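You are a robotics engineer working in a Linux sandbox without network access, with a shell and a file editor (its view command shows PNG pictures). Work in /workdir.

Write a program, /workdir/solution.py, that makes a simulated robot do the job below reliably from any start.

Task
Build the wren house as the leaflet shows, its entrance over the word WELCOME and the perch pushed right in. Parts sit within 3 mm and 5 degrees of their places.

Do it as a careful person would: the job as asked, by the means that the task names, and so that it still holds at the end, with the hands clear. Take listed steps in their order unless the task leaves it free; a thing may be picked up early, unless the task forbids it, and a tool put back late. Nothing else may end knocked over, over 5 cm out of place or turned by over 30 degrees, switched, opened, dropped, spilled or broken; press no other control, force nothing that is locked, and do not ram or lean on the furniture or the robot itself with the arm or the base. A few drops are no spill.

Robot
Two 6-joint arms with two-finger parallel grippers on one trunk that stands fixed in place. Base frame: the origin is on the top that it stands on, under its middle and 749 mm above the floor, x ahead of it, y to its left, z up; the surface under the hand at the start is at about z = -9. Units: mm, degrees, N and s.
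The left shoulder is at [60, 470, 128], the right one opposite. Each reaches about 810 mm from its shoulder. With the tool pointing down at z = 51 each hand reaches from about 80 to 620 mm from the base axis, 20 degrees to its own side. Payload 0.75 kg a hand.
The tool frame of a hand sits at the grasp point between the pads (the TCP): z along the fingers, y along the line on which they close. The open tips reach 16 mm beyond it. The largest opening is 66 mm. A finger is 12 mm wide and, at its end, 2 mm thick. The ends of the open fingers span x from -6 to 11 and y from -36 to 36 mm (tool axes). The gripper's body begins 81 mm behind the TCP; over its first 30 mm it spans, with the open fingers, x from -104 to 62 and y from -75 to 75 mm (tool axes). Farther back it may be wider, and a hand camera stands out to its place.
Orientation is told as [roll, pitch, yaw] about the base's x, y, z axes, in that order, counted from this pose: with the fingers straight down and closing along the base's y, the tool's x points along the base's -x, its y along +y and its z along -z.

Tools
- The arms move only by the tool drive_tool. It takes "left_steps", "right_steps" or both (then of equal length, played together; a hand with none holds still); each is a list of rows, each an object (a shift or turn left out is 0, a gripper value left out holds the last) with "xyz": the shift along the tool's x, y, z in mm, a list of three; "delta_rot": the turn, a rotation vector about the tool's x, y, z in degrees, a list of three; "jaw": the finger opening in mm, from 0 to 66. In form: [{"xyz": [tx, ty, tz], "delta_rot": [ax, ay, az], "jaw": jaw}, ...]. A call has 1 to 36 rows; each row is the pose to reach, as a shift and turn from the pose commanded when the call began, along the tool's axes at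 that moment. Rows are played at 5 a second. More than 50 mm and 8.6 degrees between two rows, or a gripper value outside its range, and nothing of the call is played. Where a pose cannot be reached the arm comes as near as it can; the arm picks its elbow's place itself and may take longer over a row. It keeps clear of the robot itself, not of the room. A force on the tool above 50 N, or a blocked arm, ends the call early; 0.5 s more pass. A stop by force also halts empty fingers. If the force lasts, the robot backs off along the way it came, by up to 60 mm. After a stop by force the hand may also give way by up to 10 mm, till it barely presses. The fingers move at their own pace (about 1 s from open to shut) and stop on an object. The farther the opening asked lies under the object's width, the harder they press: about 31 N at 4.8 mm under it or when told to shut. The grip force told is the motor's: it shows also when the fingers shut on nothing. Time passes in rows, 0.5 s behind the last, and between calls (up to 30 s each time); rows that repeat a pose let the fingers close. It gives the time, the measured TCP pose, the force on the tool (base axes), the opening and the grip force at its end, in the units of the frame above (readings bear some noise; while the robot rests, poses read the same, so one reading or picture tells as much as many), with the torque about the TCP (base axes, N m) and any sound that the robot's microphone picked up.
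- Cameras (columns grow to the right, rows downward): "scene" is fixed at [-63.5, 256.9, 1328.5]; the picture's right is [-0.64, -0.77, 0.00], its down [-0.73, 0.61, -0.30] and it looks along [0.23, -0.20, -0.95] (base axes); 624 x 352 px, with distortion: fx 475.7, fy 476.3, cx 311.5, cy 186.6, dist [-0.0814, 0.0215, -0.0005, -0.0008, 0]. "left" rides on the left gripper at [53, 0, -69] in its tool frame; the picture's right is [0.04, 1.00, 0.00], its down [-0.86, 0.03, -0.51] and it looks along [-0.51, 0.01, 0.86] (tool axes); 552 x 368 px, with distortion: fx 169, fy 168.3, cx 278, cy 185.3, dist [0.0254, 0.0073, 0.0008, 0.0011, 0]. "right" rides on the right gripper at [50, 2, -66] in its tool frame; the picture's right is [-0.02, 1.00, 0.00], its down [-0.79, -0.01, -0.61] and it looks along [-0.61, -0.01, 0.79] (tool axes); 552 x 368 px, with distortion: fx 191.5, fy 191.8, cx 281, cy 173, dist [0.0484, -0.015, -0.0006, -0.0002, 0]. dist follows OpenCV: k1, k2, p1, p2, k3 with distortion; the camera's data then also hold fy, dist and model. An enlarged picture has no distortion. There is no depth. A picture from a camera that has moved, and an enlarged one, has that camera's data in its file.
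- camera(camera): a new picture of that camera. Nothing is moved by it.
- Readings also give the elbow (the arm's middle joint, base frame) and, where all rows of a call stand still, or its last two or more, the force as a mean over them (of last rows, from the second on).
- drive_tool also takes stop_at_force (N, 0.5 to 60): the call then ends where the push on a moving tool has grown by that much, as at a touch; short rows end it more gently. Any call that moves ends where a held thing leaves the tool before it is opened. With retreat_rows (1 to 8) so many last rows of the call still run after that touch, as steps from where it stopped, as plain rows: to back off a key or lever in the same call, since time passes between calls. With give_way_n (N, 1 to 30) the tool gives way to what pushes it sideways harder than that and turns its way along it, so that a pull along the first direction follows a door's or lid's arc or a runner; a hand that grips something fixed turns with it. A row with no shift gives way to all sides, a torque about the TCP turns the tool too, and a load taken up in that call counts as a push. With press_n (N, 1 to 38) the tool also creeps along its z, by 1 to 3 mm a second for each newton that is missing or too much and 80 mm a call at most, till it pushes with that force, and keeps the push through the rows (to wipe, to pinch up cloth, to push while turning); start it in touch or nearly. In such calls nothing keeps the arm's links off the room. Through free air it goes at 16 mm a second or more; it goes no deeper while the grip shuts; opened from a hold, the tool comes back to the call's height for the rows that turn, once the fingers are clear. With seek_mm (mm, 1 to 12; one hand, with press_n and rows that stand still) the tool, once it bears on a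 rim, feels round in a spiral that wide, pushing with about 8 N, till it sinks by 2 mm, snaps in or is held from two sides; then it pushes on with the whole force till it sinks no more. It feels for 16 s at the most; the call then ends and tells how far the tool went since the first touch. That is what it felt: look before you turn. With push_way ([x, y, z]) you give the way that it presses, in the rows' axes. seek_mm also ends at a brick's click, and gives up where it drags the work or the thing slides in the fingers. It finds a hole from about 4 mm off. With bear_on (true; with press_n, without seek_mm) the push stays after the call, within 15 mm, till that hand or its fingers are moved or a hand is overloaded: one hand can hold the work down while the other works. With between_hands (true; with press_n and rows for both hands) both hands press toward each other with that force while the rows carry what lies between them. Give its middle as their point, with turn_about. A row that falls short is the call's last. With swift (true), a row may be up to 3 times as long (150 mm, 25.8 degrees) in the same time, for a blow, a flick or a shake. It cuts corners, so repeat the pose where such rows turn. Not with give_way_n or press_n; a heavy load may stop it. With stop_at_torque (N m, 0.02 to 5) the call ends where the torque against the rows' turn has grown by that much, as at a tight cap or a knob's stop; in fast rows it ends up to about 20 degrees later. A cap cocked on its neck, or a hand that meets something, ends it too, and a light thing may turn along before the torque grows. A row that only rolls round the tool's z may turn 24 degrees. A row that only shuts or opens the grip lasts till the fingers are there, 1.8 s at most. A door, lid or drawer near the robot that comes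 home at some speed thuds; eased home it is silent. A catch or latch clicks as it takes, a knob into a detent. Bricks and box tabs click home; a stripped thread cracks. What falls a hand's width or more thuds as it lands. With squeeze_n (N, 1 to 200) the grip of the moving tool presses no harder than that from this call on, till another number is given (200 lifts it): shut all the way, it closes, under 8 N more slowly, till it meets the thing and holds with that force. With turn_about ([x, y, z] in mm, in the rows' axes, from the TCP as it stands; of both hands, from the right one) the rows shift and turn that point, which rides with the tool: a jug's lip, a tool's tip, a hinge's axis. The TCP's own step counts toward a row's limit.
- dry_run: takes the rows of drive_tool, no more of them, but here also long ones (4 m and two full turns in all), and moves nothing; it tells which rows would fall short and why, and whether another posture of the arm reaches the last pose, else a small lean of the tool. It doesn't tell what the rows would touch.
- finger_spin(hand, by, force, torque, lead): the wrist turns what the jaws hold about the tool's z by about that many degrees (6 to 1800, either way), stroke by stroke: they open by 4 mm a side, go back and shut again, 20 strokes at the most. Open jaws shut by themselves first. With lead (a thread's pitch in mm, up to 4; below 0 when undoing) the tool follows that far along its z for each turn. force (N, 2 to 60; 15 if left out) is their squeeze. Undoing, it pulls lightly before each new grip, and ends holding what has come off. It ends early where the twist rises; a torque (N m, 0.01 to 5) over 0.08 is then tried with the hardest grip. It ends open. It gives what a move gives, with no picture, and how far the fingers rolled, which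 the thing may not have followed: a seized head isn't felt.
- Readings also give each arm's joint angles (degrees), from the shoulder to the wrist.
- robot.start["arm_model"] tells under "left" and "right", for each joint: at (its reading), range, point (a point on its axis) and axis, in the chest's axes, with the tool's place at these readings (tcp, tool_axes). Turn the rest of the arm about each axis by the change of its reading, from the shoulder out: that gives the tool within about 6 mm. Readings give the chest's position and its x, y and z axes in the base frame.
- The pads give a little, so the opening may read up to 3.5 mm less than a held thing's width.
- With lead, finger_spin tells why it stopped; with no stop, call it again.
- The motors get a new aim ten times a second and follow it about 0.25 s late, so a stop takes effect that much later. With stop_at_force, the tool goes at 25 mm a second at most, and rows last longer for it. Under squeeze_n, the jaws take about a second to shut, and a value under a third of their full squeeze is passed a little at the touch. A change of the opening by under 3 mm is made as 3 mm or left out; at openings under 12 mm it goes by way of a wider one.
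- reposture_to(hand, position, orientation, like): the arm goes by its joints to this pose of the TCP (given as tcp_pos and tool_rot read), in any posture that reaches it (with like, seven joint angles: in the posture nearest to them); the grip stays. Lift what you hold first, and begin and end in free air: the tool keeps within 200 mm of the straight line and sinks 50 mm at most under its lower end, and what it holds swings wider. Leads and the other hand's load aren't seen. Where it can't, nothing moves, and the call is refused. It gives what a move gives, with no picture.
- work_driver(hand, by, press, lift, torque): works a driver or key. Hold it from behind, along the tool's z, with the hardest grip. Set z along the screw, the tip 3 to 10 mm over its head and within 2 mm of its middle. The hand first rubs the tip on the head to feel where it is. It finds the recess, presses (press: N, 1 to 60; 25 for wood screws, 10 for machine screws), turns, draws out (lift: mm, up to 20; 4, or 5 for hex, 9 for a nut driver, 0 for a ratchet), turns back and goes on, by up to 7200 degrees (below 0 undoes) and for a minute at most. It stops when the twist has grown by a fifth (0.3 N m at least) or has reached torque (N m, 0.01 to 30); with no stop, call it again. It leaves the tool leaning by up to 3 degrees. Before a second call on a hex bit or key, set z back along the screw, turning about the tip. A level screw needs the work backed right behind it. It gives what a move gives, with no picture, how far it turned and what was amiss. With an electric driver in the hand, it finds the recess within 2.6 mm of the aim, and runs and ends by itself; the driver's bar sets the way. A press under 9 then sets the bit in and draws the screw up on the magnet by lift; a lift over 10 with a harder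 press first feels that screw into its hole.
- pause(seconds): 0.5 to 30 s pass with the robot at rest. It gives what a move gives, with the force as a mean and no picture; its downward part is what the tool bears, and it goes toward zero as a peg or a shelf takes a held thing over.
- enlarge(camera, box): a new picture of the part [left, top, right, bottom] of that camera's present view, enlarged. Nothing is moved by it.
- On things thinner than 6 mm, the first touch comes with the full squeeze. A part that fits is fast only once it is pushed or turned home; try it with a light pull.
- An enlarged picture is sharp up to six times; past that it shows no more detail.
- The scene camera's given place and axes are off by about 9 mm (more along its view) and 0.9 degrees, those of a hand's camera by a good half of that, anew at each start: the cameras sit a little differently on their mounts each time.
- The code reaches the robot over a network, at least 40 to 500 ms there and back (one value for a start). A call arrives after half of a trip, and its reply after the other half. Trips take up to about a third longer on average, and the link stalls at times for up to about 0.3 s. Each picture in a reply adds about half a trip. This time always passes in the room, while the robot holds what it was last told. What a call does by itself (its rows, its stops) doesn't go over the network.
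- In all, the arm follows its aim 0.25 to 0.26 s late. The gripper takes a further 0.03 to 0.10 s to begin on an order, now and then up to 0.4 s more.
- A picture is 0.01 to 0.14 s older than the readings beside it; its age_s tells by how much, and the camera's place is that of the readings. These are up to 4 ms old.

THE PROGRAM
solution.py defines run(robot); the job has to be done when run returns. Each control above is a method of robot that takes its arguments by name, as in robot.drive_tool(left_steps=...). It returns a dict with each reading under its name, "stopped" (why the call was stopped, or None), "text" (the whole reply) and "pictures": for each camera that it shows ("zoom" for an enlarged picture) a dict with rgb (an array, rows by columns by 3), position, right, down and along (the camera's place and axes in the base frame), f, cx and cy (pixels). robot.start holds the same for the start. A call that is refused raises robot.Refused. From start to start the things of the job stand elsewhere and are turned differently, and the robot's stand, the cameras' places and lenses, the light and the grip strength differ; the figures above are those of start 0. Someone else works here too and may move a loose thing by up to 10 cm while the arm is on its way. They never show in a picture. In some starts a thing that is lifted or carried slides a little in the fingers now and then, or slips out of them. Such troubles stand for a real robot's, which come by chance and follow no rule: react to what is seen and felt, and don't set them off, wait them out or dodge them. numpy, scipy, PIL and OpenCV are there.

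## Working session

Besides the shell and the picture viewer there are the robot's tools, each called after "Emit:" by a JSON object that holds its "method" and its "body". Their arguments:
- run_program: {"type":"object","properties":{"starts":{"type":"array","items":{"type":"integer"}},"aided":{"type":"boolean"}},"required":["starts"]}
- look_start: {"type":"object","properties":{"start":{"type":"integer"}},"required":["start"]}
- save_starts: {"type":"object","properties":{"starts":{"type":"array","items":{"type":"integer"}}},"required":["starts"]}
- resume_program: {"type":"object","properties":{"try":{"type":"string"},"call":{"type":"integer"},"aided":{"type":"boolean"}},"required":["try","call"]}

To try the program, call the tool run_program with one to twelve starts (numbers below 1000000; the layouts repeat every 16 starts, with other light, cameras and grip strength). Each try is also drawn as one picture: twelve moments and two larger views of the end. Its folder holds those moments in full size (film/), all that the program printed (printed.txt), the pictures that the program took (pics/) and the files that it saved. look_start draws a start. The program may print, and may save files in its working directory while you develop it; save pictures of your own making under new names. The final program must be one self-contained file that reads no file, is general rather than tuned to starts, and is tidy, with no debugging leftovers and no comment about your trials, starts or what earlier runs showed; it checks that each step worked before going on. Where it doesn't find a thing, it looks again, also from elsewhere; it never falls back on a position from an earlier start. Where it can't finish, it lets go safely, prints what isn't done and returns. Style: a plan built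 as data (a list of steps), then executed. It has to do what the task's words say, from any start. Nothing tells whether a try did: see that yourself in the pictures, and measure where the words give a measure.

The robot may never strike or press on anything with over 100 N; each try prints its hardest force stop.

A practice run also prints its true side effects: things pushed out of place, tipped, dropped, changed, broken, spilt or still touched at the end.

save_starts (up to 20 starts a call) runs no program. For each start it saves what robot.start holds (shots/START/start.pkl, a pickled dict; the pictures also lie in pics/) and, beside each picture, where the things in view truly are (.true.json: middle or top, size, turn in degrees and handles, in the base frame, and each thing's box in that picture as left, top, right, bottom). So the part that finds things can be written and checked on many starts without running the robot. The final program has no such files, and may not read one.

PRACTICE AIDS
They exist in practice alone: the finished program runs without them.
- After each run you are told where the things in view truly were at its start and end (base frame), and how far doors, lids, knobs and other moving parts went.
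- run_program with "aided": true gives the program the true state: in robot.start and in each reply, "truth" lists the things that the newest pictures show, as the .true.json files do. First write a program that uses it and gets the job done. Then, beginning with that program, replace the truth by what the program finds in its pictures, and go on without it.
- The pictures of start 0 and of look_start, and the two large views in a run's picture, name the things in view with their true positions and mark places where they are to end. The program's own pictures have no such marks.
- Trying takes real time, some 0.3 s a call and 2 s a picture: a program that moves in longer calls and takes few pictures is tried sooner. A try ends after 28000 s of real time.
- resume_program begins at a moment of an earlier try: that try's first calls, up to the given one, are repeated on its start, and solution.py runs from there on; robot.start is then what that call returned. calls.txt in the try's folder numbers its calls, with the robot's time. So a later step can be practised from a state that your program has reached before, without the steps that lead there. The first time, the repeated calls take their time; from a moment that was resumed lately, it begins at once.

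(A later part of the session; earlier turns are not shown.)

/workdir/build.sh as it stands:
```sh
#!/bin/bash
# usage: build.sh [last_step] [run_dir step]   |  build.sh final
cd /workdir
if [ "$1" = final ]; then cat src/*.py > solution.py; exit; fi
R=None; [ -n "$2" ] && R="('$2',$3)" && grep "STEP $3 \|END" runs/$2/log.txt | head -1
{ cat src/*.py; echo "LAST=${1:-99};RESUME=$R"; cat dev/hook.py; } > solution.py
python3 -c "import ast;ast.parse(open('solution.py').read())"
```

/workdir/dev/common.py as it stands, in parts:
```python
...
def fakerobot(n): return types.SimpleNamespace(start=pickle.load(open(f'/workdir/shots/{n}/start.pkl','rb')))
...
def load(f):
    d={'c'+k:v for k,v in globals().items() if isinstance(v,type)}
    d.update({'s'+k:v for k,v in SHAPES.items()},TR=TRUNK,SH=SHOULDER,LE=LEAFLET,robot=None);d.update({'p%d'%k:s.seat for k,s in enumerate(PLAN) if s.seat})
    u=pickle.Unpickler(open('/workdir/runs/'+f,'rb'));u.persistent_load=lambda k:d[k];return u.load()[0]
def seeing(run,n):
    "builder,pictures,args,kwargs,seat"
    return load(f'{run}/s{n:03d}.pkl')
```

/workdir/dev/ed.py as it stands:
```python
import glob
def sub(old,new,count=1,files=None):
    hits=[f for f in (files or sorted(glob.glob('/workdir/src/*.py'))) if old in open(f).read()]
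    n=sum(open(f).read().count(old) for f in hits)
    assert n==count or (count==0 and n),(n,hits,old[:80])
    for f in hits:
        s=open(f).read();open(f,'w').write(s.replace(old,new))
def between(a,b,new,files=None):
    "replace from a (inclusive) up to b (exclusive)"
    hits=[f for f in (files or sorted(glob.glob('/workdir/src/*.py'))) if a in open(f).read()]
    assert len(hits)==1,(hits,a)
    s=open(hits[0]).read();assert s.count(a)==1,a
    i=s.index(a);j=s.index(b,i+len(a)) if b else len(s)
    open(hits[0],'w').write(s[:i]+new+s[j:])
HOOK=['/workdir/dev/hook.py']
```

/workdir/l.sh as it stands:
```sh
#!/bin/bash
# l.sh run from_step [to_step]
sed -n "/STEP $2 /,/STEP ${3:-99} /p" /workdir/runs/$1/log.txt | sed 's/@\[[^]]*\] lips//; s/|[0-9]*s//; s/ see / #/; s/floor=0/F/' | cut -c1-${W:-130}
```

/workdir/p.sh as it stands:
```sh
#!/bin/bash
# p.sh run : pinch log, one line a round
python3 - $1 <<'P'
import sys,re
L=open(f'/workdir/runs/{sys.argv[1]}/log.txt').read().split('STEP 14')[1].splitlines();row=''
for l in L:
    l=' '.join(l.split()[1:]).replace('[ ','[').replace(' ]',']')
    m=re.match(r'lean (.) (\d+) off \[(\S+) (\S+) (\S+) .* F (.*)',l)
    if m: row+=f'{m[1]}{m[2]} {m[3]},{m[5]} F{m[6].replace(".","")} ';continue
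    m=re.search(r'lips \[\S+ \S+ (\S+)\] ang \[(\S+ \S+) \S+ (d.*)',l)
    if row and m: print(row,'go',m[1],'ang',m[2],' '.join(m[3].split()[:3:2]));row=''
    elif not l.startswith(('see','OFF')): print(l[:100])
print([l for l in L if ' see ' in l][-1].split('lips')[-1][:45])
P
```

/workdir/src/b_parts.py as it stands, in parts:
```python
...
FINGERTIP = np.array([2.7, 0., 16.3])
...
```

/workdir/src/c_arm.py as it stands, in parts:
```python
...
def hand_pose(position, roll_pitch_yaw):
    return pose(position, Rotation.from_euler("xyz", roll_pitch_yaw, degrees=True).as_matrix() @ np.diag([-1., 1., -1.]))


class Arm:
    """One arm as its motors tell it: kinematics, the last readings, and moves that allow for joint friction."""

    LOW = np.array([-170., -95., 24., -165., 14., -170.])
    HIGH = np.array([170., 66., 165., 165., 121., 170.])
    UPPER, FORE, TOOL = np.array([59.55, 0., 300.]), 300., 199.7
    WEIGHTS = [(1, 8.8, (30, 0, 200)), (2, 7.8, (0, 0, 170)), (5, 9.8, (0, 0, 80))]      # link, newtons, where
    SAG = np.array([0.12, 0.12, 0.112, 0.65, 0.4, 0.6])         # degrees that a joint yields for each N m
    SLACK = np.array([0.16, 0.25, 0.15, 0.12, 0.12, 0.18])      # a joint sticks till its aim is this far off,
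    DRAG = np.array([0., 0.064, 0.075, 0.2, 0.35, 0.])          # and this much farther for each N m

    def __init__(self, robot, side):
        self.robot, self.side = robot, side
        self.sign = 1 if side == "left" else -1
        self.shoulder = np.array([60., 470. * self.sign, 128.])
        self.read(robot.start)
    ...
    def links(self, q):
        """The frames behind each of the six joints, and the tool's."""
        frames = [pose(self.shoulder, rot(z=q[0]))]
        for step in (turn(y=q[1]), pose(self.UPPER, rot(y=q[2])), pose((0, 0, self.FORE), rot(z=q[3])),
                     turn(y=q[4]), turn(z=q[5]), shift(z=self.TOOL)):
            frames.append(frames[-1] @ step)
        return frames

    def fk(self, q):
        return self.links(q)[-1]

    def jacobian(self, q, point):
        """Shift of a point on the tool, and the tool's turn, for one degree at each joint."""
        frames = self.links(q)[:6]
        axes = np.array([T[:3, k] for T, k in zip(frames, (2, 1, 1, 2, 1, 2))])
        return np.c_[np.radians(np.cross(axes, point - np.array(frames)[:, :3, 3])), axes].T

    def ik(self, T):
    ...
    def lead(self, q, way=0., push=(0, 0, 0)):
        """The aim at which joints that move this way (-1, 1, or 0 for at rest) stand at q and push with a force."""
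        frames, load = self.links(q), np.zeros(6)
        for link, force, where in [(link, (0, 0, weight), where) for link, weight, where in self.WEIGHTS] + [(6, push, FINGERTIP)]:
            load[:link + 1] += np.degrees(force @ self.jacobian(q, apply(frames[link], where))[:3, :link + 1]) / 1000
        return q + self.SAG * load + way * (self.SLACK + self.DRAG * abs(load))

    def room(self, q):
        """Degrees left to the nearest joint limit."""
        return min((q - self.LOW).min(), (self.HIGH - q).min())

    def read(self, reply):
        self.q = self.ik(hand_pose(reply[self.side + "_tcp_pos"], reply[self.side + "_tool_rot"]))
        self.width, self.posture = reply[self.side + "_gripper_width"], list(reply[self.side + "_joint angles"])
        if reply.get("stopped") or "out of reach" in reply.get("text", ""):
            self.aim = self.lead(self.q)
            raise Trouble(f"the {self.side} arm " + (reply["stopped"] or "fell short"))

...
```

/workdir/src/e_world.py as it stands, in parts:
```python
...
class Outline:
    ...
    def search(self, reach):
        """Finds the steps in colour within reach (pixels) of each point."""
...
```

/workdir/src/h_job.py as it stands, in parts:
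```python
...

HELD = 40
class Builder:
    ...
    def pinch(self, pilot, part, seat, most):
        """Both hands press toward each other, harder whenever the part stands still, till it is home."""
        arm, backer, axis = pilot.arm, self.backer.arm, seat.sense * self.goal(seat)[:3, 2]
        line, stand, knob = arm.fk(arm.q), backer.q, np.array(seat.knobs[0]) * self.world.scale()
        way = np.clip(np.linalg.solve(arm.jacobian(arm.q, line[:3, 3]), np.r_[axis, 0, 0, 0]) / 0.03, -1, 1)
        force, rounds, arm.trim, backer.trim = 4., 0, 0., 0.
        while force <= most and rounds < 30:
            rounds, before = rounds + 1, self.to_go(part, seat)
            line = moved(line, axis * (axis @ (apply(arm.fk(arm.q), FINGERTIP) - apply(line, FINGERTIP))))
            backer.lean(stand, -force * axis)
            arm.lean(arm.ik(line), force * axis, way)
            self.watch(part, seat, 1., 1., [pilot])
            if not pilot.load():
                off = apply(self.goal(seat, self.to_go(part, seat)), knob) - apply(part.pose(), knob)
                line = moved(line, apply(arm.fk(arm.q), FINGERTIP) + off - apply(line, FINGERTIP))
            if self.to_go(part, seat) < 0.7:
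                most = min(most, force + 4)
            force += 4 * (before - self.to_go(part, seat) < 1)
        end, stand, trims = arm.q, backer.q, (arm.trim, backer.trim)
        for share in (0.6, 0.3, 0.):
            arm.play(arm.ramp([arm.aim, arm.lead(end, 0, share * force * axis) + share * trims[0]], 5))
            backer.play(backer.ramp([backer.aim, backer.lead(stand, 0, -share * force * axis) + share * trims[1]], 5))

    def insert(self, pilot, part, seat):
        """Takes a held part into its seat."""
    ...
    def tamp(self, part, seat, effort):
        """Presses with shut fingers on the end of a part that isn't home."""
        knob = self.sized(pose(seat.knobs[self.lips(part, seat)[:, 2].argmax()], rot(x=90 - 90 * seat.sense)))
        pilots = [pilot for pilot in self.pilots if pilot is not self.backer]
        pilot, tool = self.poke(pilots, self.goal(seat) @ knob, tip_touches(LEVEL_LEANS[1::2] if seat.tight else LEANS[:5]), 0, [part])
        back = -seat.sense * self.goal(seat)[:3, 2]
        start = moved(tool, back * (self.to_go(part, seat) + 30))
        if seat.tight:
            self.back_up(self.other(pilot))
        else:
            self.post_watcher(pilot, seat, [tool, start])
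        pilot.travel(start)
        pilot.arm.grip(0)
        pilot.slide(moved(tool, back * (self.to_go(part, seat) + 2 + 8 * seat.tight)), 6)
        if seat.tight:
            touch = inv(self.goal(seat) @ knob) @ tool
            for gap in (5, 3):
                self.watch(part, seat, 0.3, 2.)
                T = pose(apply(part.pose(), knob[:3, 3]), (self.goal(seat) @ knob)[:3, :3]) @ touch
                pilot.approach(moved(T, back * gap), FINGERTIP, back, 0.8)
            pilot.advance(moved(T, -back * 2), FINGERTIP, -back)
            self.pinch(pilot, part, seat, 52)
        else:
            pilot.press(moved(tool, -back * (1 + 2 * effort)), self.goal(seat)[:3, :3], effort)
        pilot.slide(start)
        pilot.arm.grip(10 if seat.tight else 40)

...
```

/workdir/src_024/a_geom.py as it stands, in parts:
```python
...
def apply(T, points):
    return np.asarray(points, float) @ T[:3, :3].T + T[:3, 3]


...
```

```bash
cd /workdir/dev && cat > t_kp.py <<'E'
from common import *
rob=fakerobot(0);arms={s:Arm(rob,s) for s in('left','right')}
D=[]
for d in sorted(glob.glob('/workdir/runs/024*')):
    f=open(d+'/rec.pkl','rb');pickle.load(f);rows=[]
    while 1:
        try: n,kw,r=pickle.load(f)
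        except EOFError: break
        if n!='reposture_to': continue
        s=kw['hand'];a=arms[s];aim=a.ik(hand_pose(kw['position'],kw['orientation']));T=hand_pose(r[s+'_tcp_pos'],r[s+'_tool_rot']);q=a.ik(T)
        J=a.jacobian(q,T[:3,3]);tau=-(np.degrees(np.array(r[s+'_force'])@J[:3])/1000+np.array(r[s+'_ft_torque'])@J[3:])
        rows.append((aim-q,tau,(a.lead(q)-q)/a.SAG))
    R=np.array(rows);out=[]
    for j in range(6):
        A=np.c_[R[:,0,j],-R[:,2,j]][:,:1+(0<j<5)];c=np.linalg.lstsq(A,R[:,1,j],rcond=None)[0];res=R[:,1,j]-A@c
        A2=np.c_[R[:,1,j],R[:,2,j]][:,:1+(0<j<5)];c2=np.linalg.lstsq(A2,R[:,0,j],rcond=None)[0]
        out.append(f'J{j+1} sag {c2[0]:.3f}..{1/c[0]:.3f} g {c[-1] if 0<j<5 else 0:.2f} res {res.std():.2f}/{R[:,1,j].std():.2f}')
    print(d[-7:],len(R),' | '.join(out))
E
python3 t_kp.py
```

```text
_start2 147 J1 sag 0.046..1.645 g 0.00 res 0.64/0.65 | J2 sag -0.013..-5.368 g -0.03 res 1.96/1.96 | J3 sag 0.136..0.186 g 0.56 res 1.78/3.42 | J4 sag 0.132..3.800 g 0.28 res 0.24/0.24 | J5 sag -0.075..-0.230 g 2.99 res 1.86/2.29 | J6 sag 2.840..18.150 g 0.00 res 0.03/0.03
_start3 282 J1 sag 0.057..0.545 g 0.00 res 0.92/0.97 | J2 sag 0.071..2.001 g 0.05 res 1.60/1.63 | J3 sag 0.150..0.197 g 0.61 res 1.47/3.02 | J4 sag -0.166..-2.761 g -0.36 res 0.28/0.29 | J5 sag -0.073..-0.295 g -0.70 res 1.84/2.12 | J6 sag -0.229..-133.550 g 0.00 res 0.04/0.04
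_start5 407 J1 sag 0.066..1.181 g 0.00 res 0.61/0.63 | J2 sag 0.022..4.523 g 0.01 res 1.89/1.90 | J3 sag 0.140..0.310 g 0.38 res 2.44/3.29 | J4 sag 0.002..285.013 g -0.02 res 0.20/0.20 | J5 sag -0.097..-0.408 g -1.36 res 1.89/2.16 | J6 sag 2.072..32.950 g 0.00 res 0.03/0.04
_start6 330 J1 sag 0.030..0.761 g 0.00 res 0.88/0.90 | J2 sag 0.052..2.297 g 0.04 res 1.63/1.65 | J3 sag 0.146..0.197 g 0.54 res 1.48/2.91 | J4 sag -0.155..-4.059 g -0.29 res 0.23/0.24 | J5 sag -0.077..-0.295 g -1.92 res 1.72/2.00 | J6 sag 0.226..197.944 g 0.00 res 0.04/0.04
_start8 396 J1 sag 0.039..1.501 g 0.00 res 0.77/0.78 | J2 sag 0.041..1.514 g 0.10 res 2.19/2.22 | J3 sag 0.146..0.183 g 0.56 res 1.57/3.49 | J4 sag 0.097..3.922 g -0.08 res 0.32/0.33 | J5 sag -0.077..-0.281 g -0.80 res 1.87/2.20 | J6 sag 1.411..23.922 g 0.00 res 0.04/0.05
_start9 355 J1 sag 0.027..1.615 g 0.00 res 0.75/0.75 | J2 sag 0.015..5.975 g 0.01 res 1.80/1.80 | J3 sag 0.138..0.197 g 0.57 res 1.69/3.08 | J4 sag 0.010..62.183 g -0.03 res 0.22/0.22 | J5 sag -0.079..-0.260 g 0.69 res 1.78/2.13 | J6 sag 0.490..91.123 g 0.00 res 0.04/0.04
```

```bash
cd /workdir/dev && cat > t_kp2.py <<'E'
from common import *
np.set_printoptions(precision=1)
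for run,ns in (('026_start8',(178,183,187,190,192,193)),('027_start8',(173,177,180,182))):
    f=open(f'/workdir/runs/{run}/rec.pkl','rb');pickle.load(f);R=[]
    while 1:
        try: R.append(pickle.load(f))
        except EOFError: break
    calls={int(l.split()[2]):int(l.split('|')[0]) for l in open(f'/workdir/runs/{run}/log.txt') if ' see ' in l}
    for n in ns:
        b,*_=seeing(run,n);r=R[calls[n]-894-2][2];s=''
        for p in b.pilots:
            a=p.arm;F=-np.array(r[a.side+'_force']);load=(a.lead(a.q,0,(0,-10*a.sign,0))-a.lead(a.q))/a.SAG
            s+=f' {a.side[0]} F{F.round()} dq{a.aim-a.lead(a.q)}'+(f' per10N{load}' if n==ns[0] else '')
        print(n,' '.join(s.split()))
E
python3 t_kp2.py 2>&1 | sed 's/^load//' || true
```

```text
178 l F[-2. 2. 1.] dq[-0.1 -0.1 -0. 0.3 0. -0.3] per10N[-1.9 -0.7 -2.8 -0.5 0.9 -0. ] r F[ 7. 8. -3.] dq[ 0.3 0.5 -0.6 0.3 -0.1 0.3] per10N[ 2. -0.6 -2.2 1.3 -0.1 -0. ]
183 l F[-2. -4. 3.] dq[-1.1 -0.4 -0.1 -0.7 0.2 -0.3] r F[-5. 7. -0.] dq[ 2.1 0.3 -0. 1.4 -0.1 -0.4]
187 l F[-8. -6. 5.] dq[-2.4 -0.7 -0.6 0.1 0.3 -0.6] r F[ 1. 12. 7.] dq[ 1.5 -0.8 -1.1 1. -0.2 0.1]
190 l F[ -5. -11. 8.] dq[-2.7 -0.8 -1. -0.3 0.4 0.8] r F[ 4. 19. -3.] dq[ 3. 0.7 -1.1 0.9 0.2 0.4]
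192 l F[ -1. -16. 6.] dq[-2.7 -0.7 -1.2 -0.2 0.5 0.1] r F[-5. 17. -5.] dq[ 3.4 0.4 -0.2 2.3 -0.4 -0.2]
193 l F[ 0. -16. 6.] dq[-2.8 -0.7 -1.1 -1.2 0.6 1.1] r F[ 3. 21. -4.] dq[ 2.9 0.3 -0.7 2.1 -0.1 0.1]
173 l F[-0. -1. 2.] dq[ 0. -0.1 -0.2 -0.2 0.2 0.1] per10N[-1.9 -0.7 -2.8 -0.5 0.9 -0. ] r F[ 4. 8. -2.] dq[ 0.3 0.4 -0.7 -0.3 -0.1 0.7] per10N[ 2. -0.7 -2.9 0.7 0.2 0. ]
177 l F[-0. -2. 2.] dq[-1. -0.3 -0.3 0.2 0.1 -0.4] r F[ 5. 16. 2.] dq[ 1.3 0.1 -1.1 0.9 -0.1 -0. ]
180 l F[ -2. -10. 3.] dq[-1.8 -0.5 -0.5 -1.1 0.5 0.8] r F[ 8. 21. 0.] dq[ 2. 0.2 -1.6 0.6 0.1 0.3]
182 l F[ -2. -10. 4.] dq[-2.1 -0.6 -0.4 -0.2 0.4 0.2] r F[ 5. 22. 1.] dq[ 2.3 0.3 -1.5 1.2 0. -0.6]
```

```bash
cd /workdir/dev && cat > t_kp2.py <<'E'
from common import *
D=[]
for run in sys.argv[1:]:
    f=open(f'/workdir/runs/{run}/rec.pkl','rb');pickle.load(f);R=[]
    while 1:
        try: R.append(pickle.load(f))
        except EOFError: break
    L=open(f'/workdir/runs/{run}/log.txt').read().splitlines();c0=int(L[0].split('|')[0])
    for l0,l in zip(L,L[1:]):
        if ' see ' in l and 'lean' in l0:
            b,*_=seeing(run,int(l.split()[2]));r=R[int(l.split('|')[0])-c0-2][2]
            for p in b.pilots:
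                a=p.arm;F=-np.array(r[a.side+'_force']);T=a.fk(a.q)
                D.append((a.aim-a.lead(a.q),np.degrees(F@a.jacobian(a.q,apply(T,FINGERTIP))[:3])/1000))
D=np.array(D)
for j in range(6):
    x,y=D[:,1,j],D[:,0,j];print(j+1,round(x@y/(x@x),2),round(y@y/(x@y),2),np.polyfit(x,y,1),round(np.corrcoef(x,y)[0,1],2))
E
python3 t_kp2.py 026_start8 027_start8
```

```text
1 0.66 0.84 [0.69 0.34] 0.92
2 0.19 0.4 [0.3 0.3] 0.8
3 0.19 0.21 [ 0.18 -0.05] 0.9
4 0.39 1.12 [ 0.43 -0.08] 0.59
5 0.06 0.74 [0.05 0.14] 0.29
6 13.26 98.57 [12.01  0.05] 0.32
```

```bash
cd /workdir && cat > /tmp/e.py <<'E'
import sys;sys.path.insert(0,'/workdir/dev')
from ed import *
between('    SAG = np.array','    SLACK =','''    SAG = np.array([0., 0.12, 0.112, 0.65, 0.4, 0.])            # degrees that a joint yields for each N m of weight,
    YIELD = np.array([0.85, 0.2, 0.2, 0.7, 0.5, 3.])            # and for each N m of a push
''')
between('        frames, load = self.links(q), np.zeros(6)','    def room','''        def torques(link, force, where):
            return np.degrees(force @ self.jacobian(q, apply(frames[link], where))[:3]) * (np.arange(6) <= link) / 1000

        frames = self.links(q)
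        weight, load = sum(torques(link, (0, 0, newtons), where) for link, newtons, where in self.WEIGHTS), torques(6, push, FINGERTIP)
        return q + self.SAG * weight + self.YIELD * load + way * (self.SLACK + self.DRAG * abs(weight + load))

''')
sub('force += 4 *','force += 2.5 *')
sub('most = min(most, force + 4)','most = min(most, force + 2.5)')
sub('HELD = 40','HELD = 30')
sub('part, seat, 52)','part, seat, 30)')
E
python3 /tmp/e.py && ./build.sh 15 024_start8 14
```

```text
894|1048s STEP 14 perch, pushed right in real 1324 cpu 147
```

Emit:
{"method": "resume_program", "body": {"try": "024_start8", "call": 894}}

```text
start 8: the program ran to its end; ended at 1171 s after 97 calls; force stops 0; side effects: none; picture: runs/028_start8/film.png
truly, at the start (base frame, mm): wren house floor middle [437.0, -15.0, 8.0], turned 176.0 degrees; entrance gable middle [384.0, 269.0, 59.0], turned 95.0 degrees; plain gable middle [446.0, 275.0, 59.0], turned -85.0 degrees; side board middle [313.0, 324.0, 19.0], turned 95.0 degrees; side board middle [324.0, 203.0, 19.0], turned 95.0 degrees; side board middle [256.0, 319.0, 19.0], turned -85.0 degrees; side board middle [267.0, 198.0, 19.0], turned -85.0 degrees; roof slat middle [454.0, -168.0, 14.0], turned 98.0 degrees; roof slat middle [469.0, -222.0, 14.0], turned 101.0 degrees; roof slat middle [478.0, -302.0, 14.0], turned 88.0 degrees; roof slat middle [474.0, -383.0, 14.0], turned -76.0 degrees; ridge beam middle [255.0, -252.0, 13.0], turned 95.0 degrees; chimney pot middle [349.0, -193.0, 18.0], turned 50.0 degrees; perch middle [325.0, -353.0, 7.0], turned 83.0 degrees; roof rack middle [408.0, -271.0, 1.0], turned -83.0 degrees; wall rack middle [351.0, 266.0, 2.0], turned -85.0 degrees
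truly, at the end (base frame, mm): wren house floor middle [263.0, 5.0, 8.0], turned 0.0 degrees; entrance gable middle [263.0, -33.0, 68.0], turned 0.0 degrees; plain gable middle [263.0, 72.0, 68.0], turned -180.0 degrees; roof slat middle [235.0, 19.0, 117.0], turned -180.0 degrees; roof slat middle [291.0, 19.0, 117.0], turned -180.0 degrees; roof slat middle [204.0, 19.0, 95.0], turned -180.0 degrees; roof slat middle [323.0, 19.0, 95.0], turned -180.0 degrees; ridge beam middle [263.0, 19.0, 131.0], turned 90.0 degrees; chimney pot middle [264.0, 19.0, 157.0], turned 111.0 degrees; perch middle [264.0, -54.0, 48.0], turned 0.0 degrees; wall rack middle [351.0, 266.0, 2.0], turned -85.0 degrees; roof rack middle [408.0, -270.0, 1.0], turned -84.0 degrees
```

```bash
cd /workdir && ./p.sh 028_start8 | head -40
```

```text
pushed right in real 0 cpu 1
grasp right 4.3 jaw 31 tip [0. 1. -24.7] z [0. 0.8 0.6] q [54. 10. 120. 43. 29. 110.]
grip 10.5
l4 -2.4,0.3 F[-1 0 -2] r4 -0.1,0.2 F[-2 -7 2]  go 12.7 ang 1.5 -0.1 d[1.5 0.5
l6 -2.2,1.3 F[-1 3 0] r6 -0.1,-0.1 F[-6 -15 2]  go 12.3 ang 2. -0.1 d[1.5 0.7
l9 -0.8,1.4 F[2 2 -2] r9 0.,-0.2 F[-6 -15 2]  go 11.7 ang 1.8 -0.4 d[1.5 0.6
l12 -0.4,0.5 F[1 8 -2] r12 0.2,-0.3 F[-7 -21 1]  go 11.2 ang 2.4 -0.3 d[1.4 0.8
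l14 -0.,1. F[3 6 0] r14 0.3,-0.3 F[-5 -19 1]  go 10.1 ang 2.3 -0.5 d[1.4 0.8
l14 0.4,1.3 F[4 7 0] r14 0.3,-0.3 F[-7 -20 -1]  go 8.9 ang 2.4 -0.5 d[1.3 0.8
l14 0.,0. F[6 6 -4] r14 0.1,-0.2 F[-6 -21 0]  go 7.2 ang 2.7 -0.5 d[1.3 0.9
l14 0.,-0.1 F[5 6 -4] r14 0.2,-0.3 F[-6 -20 -1]  go 6.4 ang 2.9 -0.5 d[1.2 0.9
l16 -0.3,-0.2 F[4 9 -4] r16 -0.1,0.3 F[-5 -22 -0]  go 3.5 ang 3.5 -0.1 d[1.1 1.1
l16 0.3,0.2 F[5 7 -0] r16 -0.7,0.5 F[-5 -22 0]  go 0.4 ang 3.5 -0.1 d[1.1 1.2
l16 0.2,0.2 F[6 6 -1] r16 0.4,0.9 F[-8 -26 0]  go -0.3 ang 4.4 0.1 d[1.1 1.3
l19 -1.3,-1. F[4 8 -6] r19 1.3,0.5 F[-8 -31 3]  go -0.3 ang 4.6 0. d[1.1 1.2
END
 [0.3 -0.1 -0.3] ang [-0.5 -0. 0. ] d[0.3 -0.
```

```bash
cd /workdir && cat > slides.sh <<'X'
#!/bin/bash
for d in /workdir/runs/$1*; do python3 - $d <<'E'
import sys,re,numpy as np
out=[];last=None
for l in open(sys.argv[1]+'/log.txt'):
    w=l.split()
    if len(w)<3 or '|' not in w[0]: continue
    t=float(w[0].split('|')[1][:-1])
    if w[1]=='STEP': step=w[2];last=None
    if w[1]=='grip': last=np.zeros(6) if last is None else last;t0=t
    if w[1]=='letgo': last=None
    if 'left the' in l and w[1]=='STOPPED': out.append(f'{step}:DROP@{t-t0:.0f}s')
    m=re.search(r' d\[(.*?)\]',l)
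    if m and last is not None:
        d=np.array(m.group(1).split(),float)
        if (d-last)[2]>2.2: out.append(f'{step}:{(d-last)[2]:.1f}mm/{(d-last)[4]:.0f}deg@{t-t0:.0f}s')
        last=d
if out: print(sys.argv[1].split('/')[-1],' '.join(out))
E
done
X
chmod +x slides.sh; ./slides.sh 023; ./slides.sh 024; ./l.sh 024_start5 12 | head -12 | cut -c1-140; ./l.sh 024_start8 10 | head -8 | cut -c1-140; grep -n "slat=" runs/024_start8/log.txt | head -2 | cut -c1-60
```

```text
023_start0 7:2.6mm/4deg@148s 14:3.3mm/35deg@106s
023_start4 4:35.7mm/26deg@45s
024_start3 14:2.5mm/-2deg@22s 14:2.8mm/0deg@23s
024_start5 3:3.4mm/-0deg@11s 6:8.1mm/0deg@12s 8:5.9mm/3deg@48s 11:3.1mm/0deg@20s 12:3.8mm/0deg@22s 12:13.1mm/0deg@25s 12:DROP@28s
024_start6 12:3.0mm/0deg@19s 14:3.6mm/2deg@27s
024_start8 4:5.8mm/9deg@9s 8:4.0mm/4deg@199s 10:DROP@13s 14:6.2mm/2deg@24s 14:7.6mm/1deg@23s 14:4.2mm/9deg@24s
745 STEP 12 second upper roof slat real 1155 cpu 115
745 grasp right 7.7 jaw 58 tip [0.  0.  3.5] z [ 0.   0.3 -0.9] q [ 51.  38.  61.  37.  88. 147.]
749 #125 slat=0.96 @[413.2 -284.1 1.7 85.2]
752 #126 slat=0.96 @[413.3 -284.2 1.7 85.2]
754 #127 slat=0.97 @[413.3 -284. 1.7 85.2]
756 grip 36.6
764 #128 F.76 slat=0.85  [-1.7 -1.4 34.6] [-2.8 -1.4 34.8] ang [0.1 -0.3 0.6] d[-0.2 -0. -0.4 0. -0.1 -0.2]
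767 #129 F.79 slat=0.80  [0.9 0.6 15.3] [1.2 0.6 15.2] ang [-0. 0. -0.1] d[-1.2 -0. 3.4 -0.1 -0.1 0.3]
771 #130 WWF.73 slat=0.53  [1.1 1.8 2. ] [1. 1.8 2.4] ang [0.2 0.9 0.1] d[-4.2 1.8 16.5 0.8 0.2 0.4]
772 STOPPED stopped (right hand): the held thing left the tool; the commanded pose is now the measured one
772 TROUBLE the right arm stopped: stopped (right hand): the held thing left the tool; the commanded pose is now the measured one
773 grip 0.0
712 STEP 10 second lower roof slat real 1045 cpu 102
712 grasp right 7.3 jaw 58 tip [  0.  -11.4   3.5] z [ 0.   0.3 -0.9] q [ 87.  16. 102. -46.  47.  20.]
716 #125 slat=0.96 @[476.9 -299.4 12.2 88.4]
719 #126 slat=0.88 @[477. -299.5 12.3 88.4]
721 #127 slat=0.77 @[476.9 -299.5 12.4 88.5]
723 grip 37.0
727 STOPPED stopped in row 18 (right hand): the held thing left the tool; the commanded pose is now the measured one
727 TROUBLE the right arm stopped: stopped in row 18 (right hand): the held thing left the tool; the commanded pose is now the mea
151:678|765s see 116 slat=0.96 @[472.6 -380.3 12.3 104.2]
152:681|768s see 117 slat=0.97 @[472.6 -380.2 12.3 104.2]
```

```bash
cd /workdir && python3 - <<'E'
import cv2,numpy as np,glob
ims=[cv2.imread(f) for f in ['runs/024_start8/v116.jpg','runs/024_start5/v125.jpg']]
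fs=sorted(glob.glob('runs/024_start8/film/*'));print(fs[-4:])
im=cv2.imread(fs[-1]);print(im.shape)
cv2.imwrite('pics/a.png',np.hstack(ims))
E
```

```text
['runs/024_start8/film/08_960s.png', 'runs/024_start8/film/09_1183s.png', 'runs/024_start8/film/10_1384s.png', 'runs/024_start8/film/11_1621s.png']
(400, 640, 3)
```

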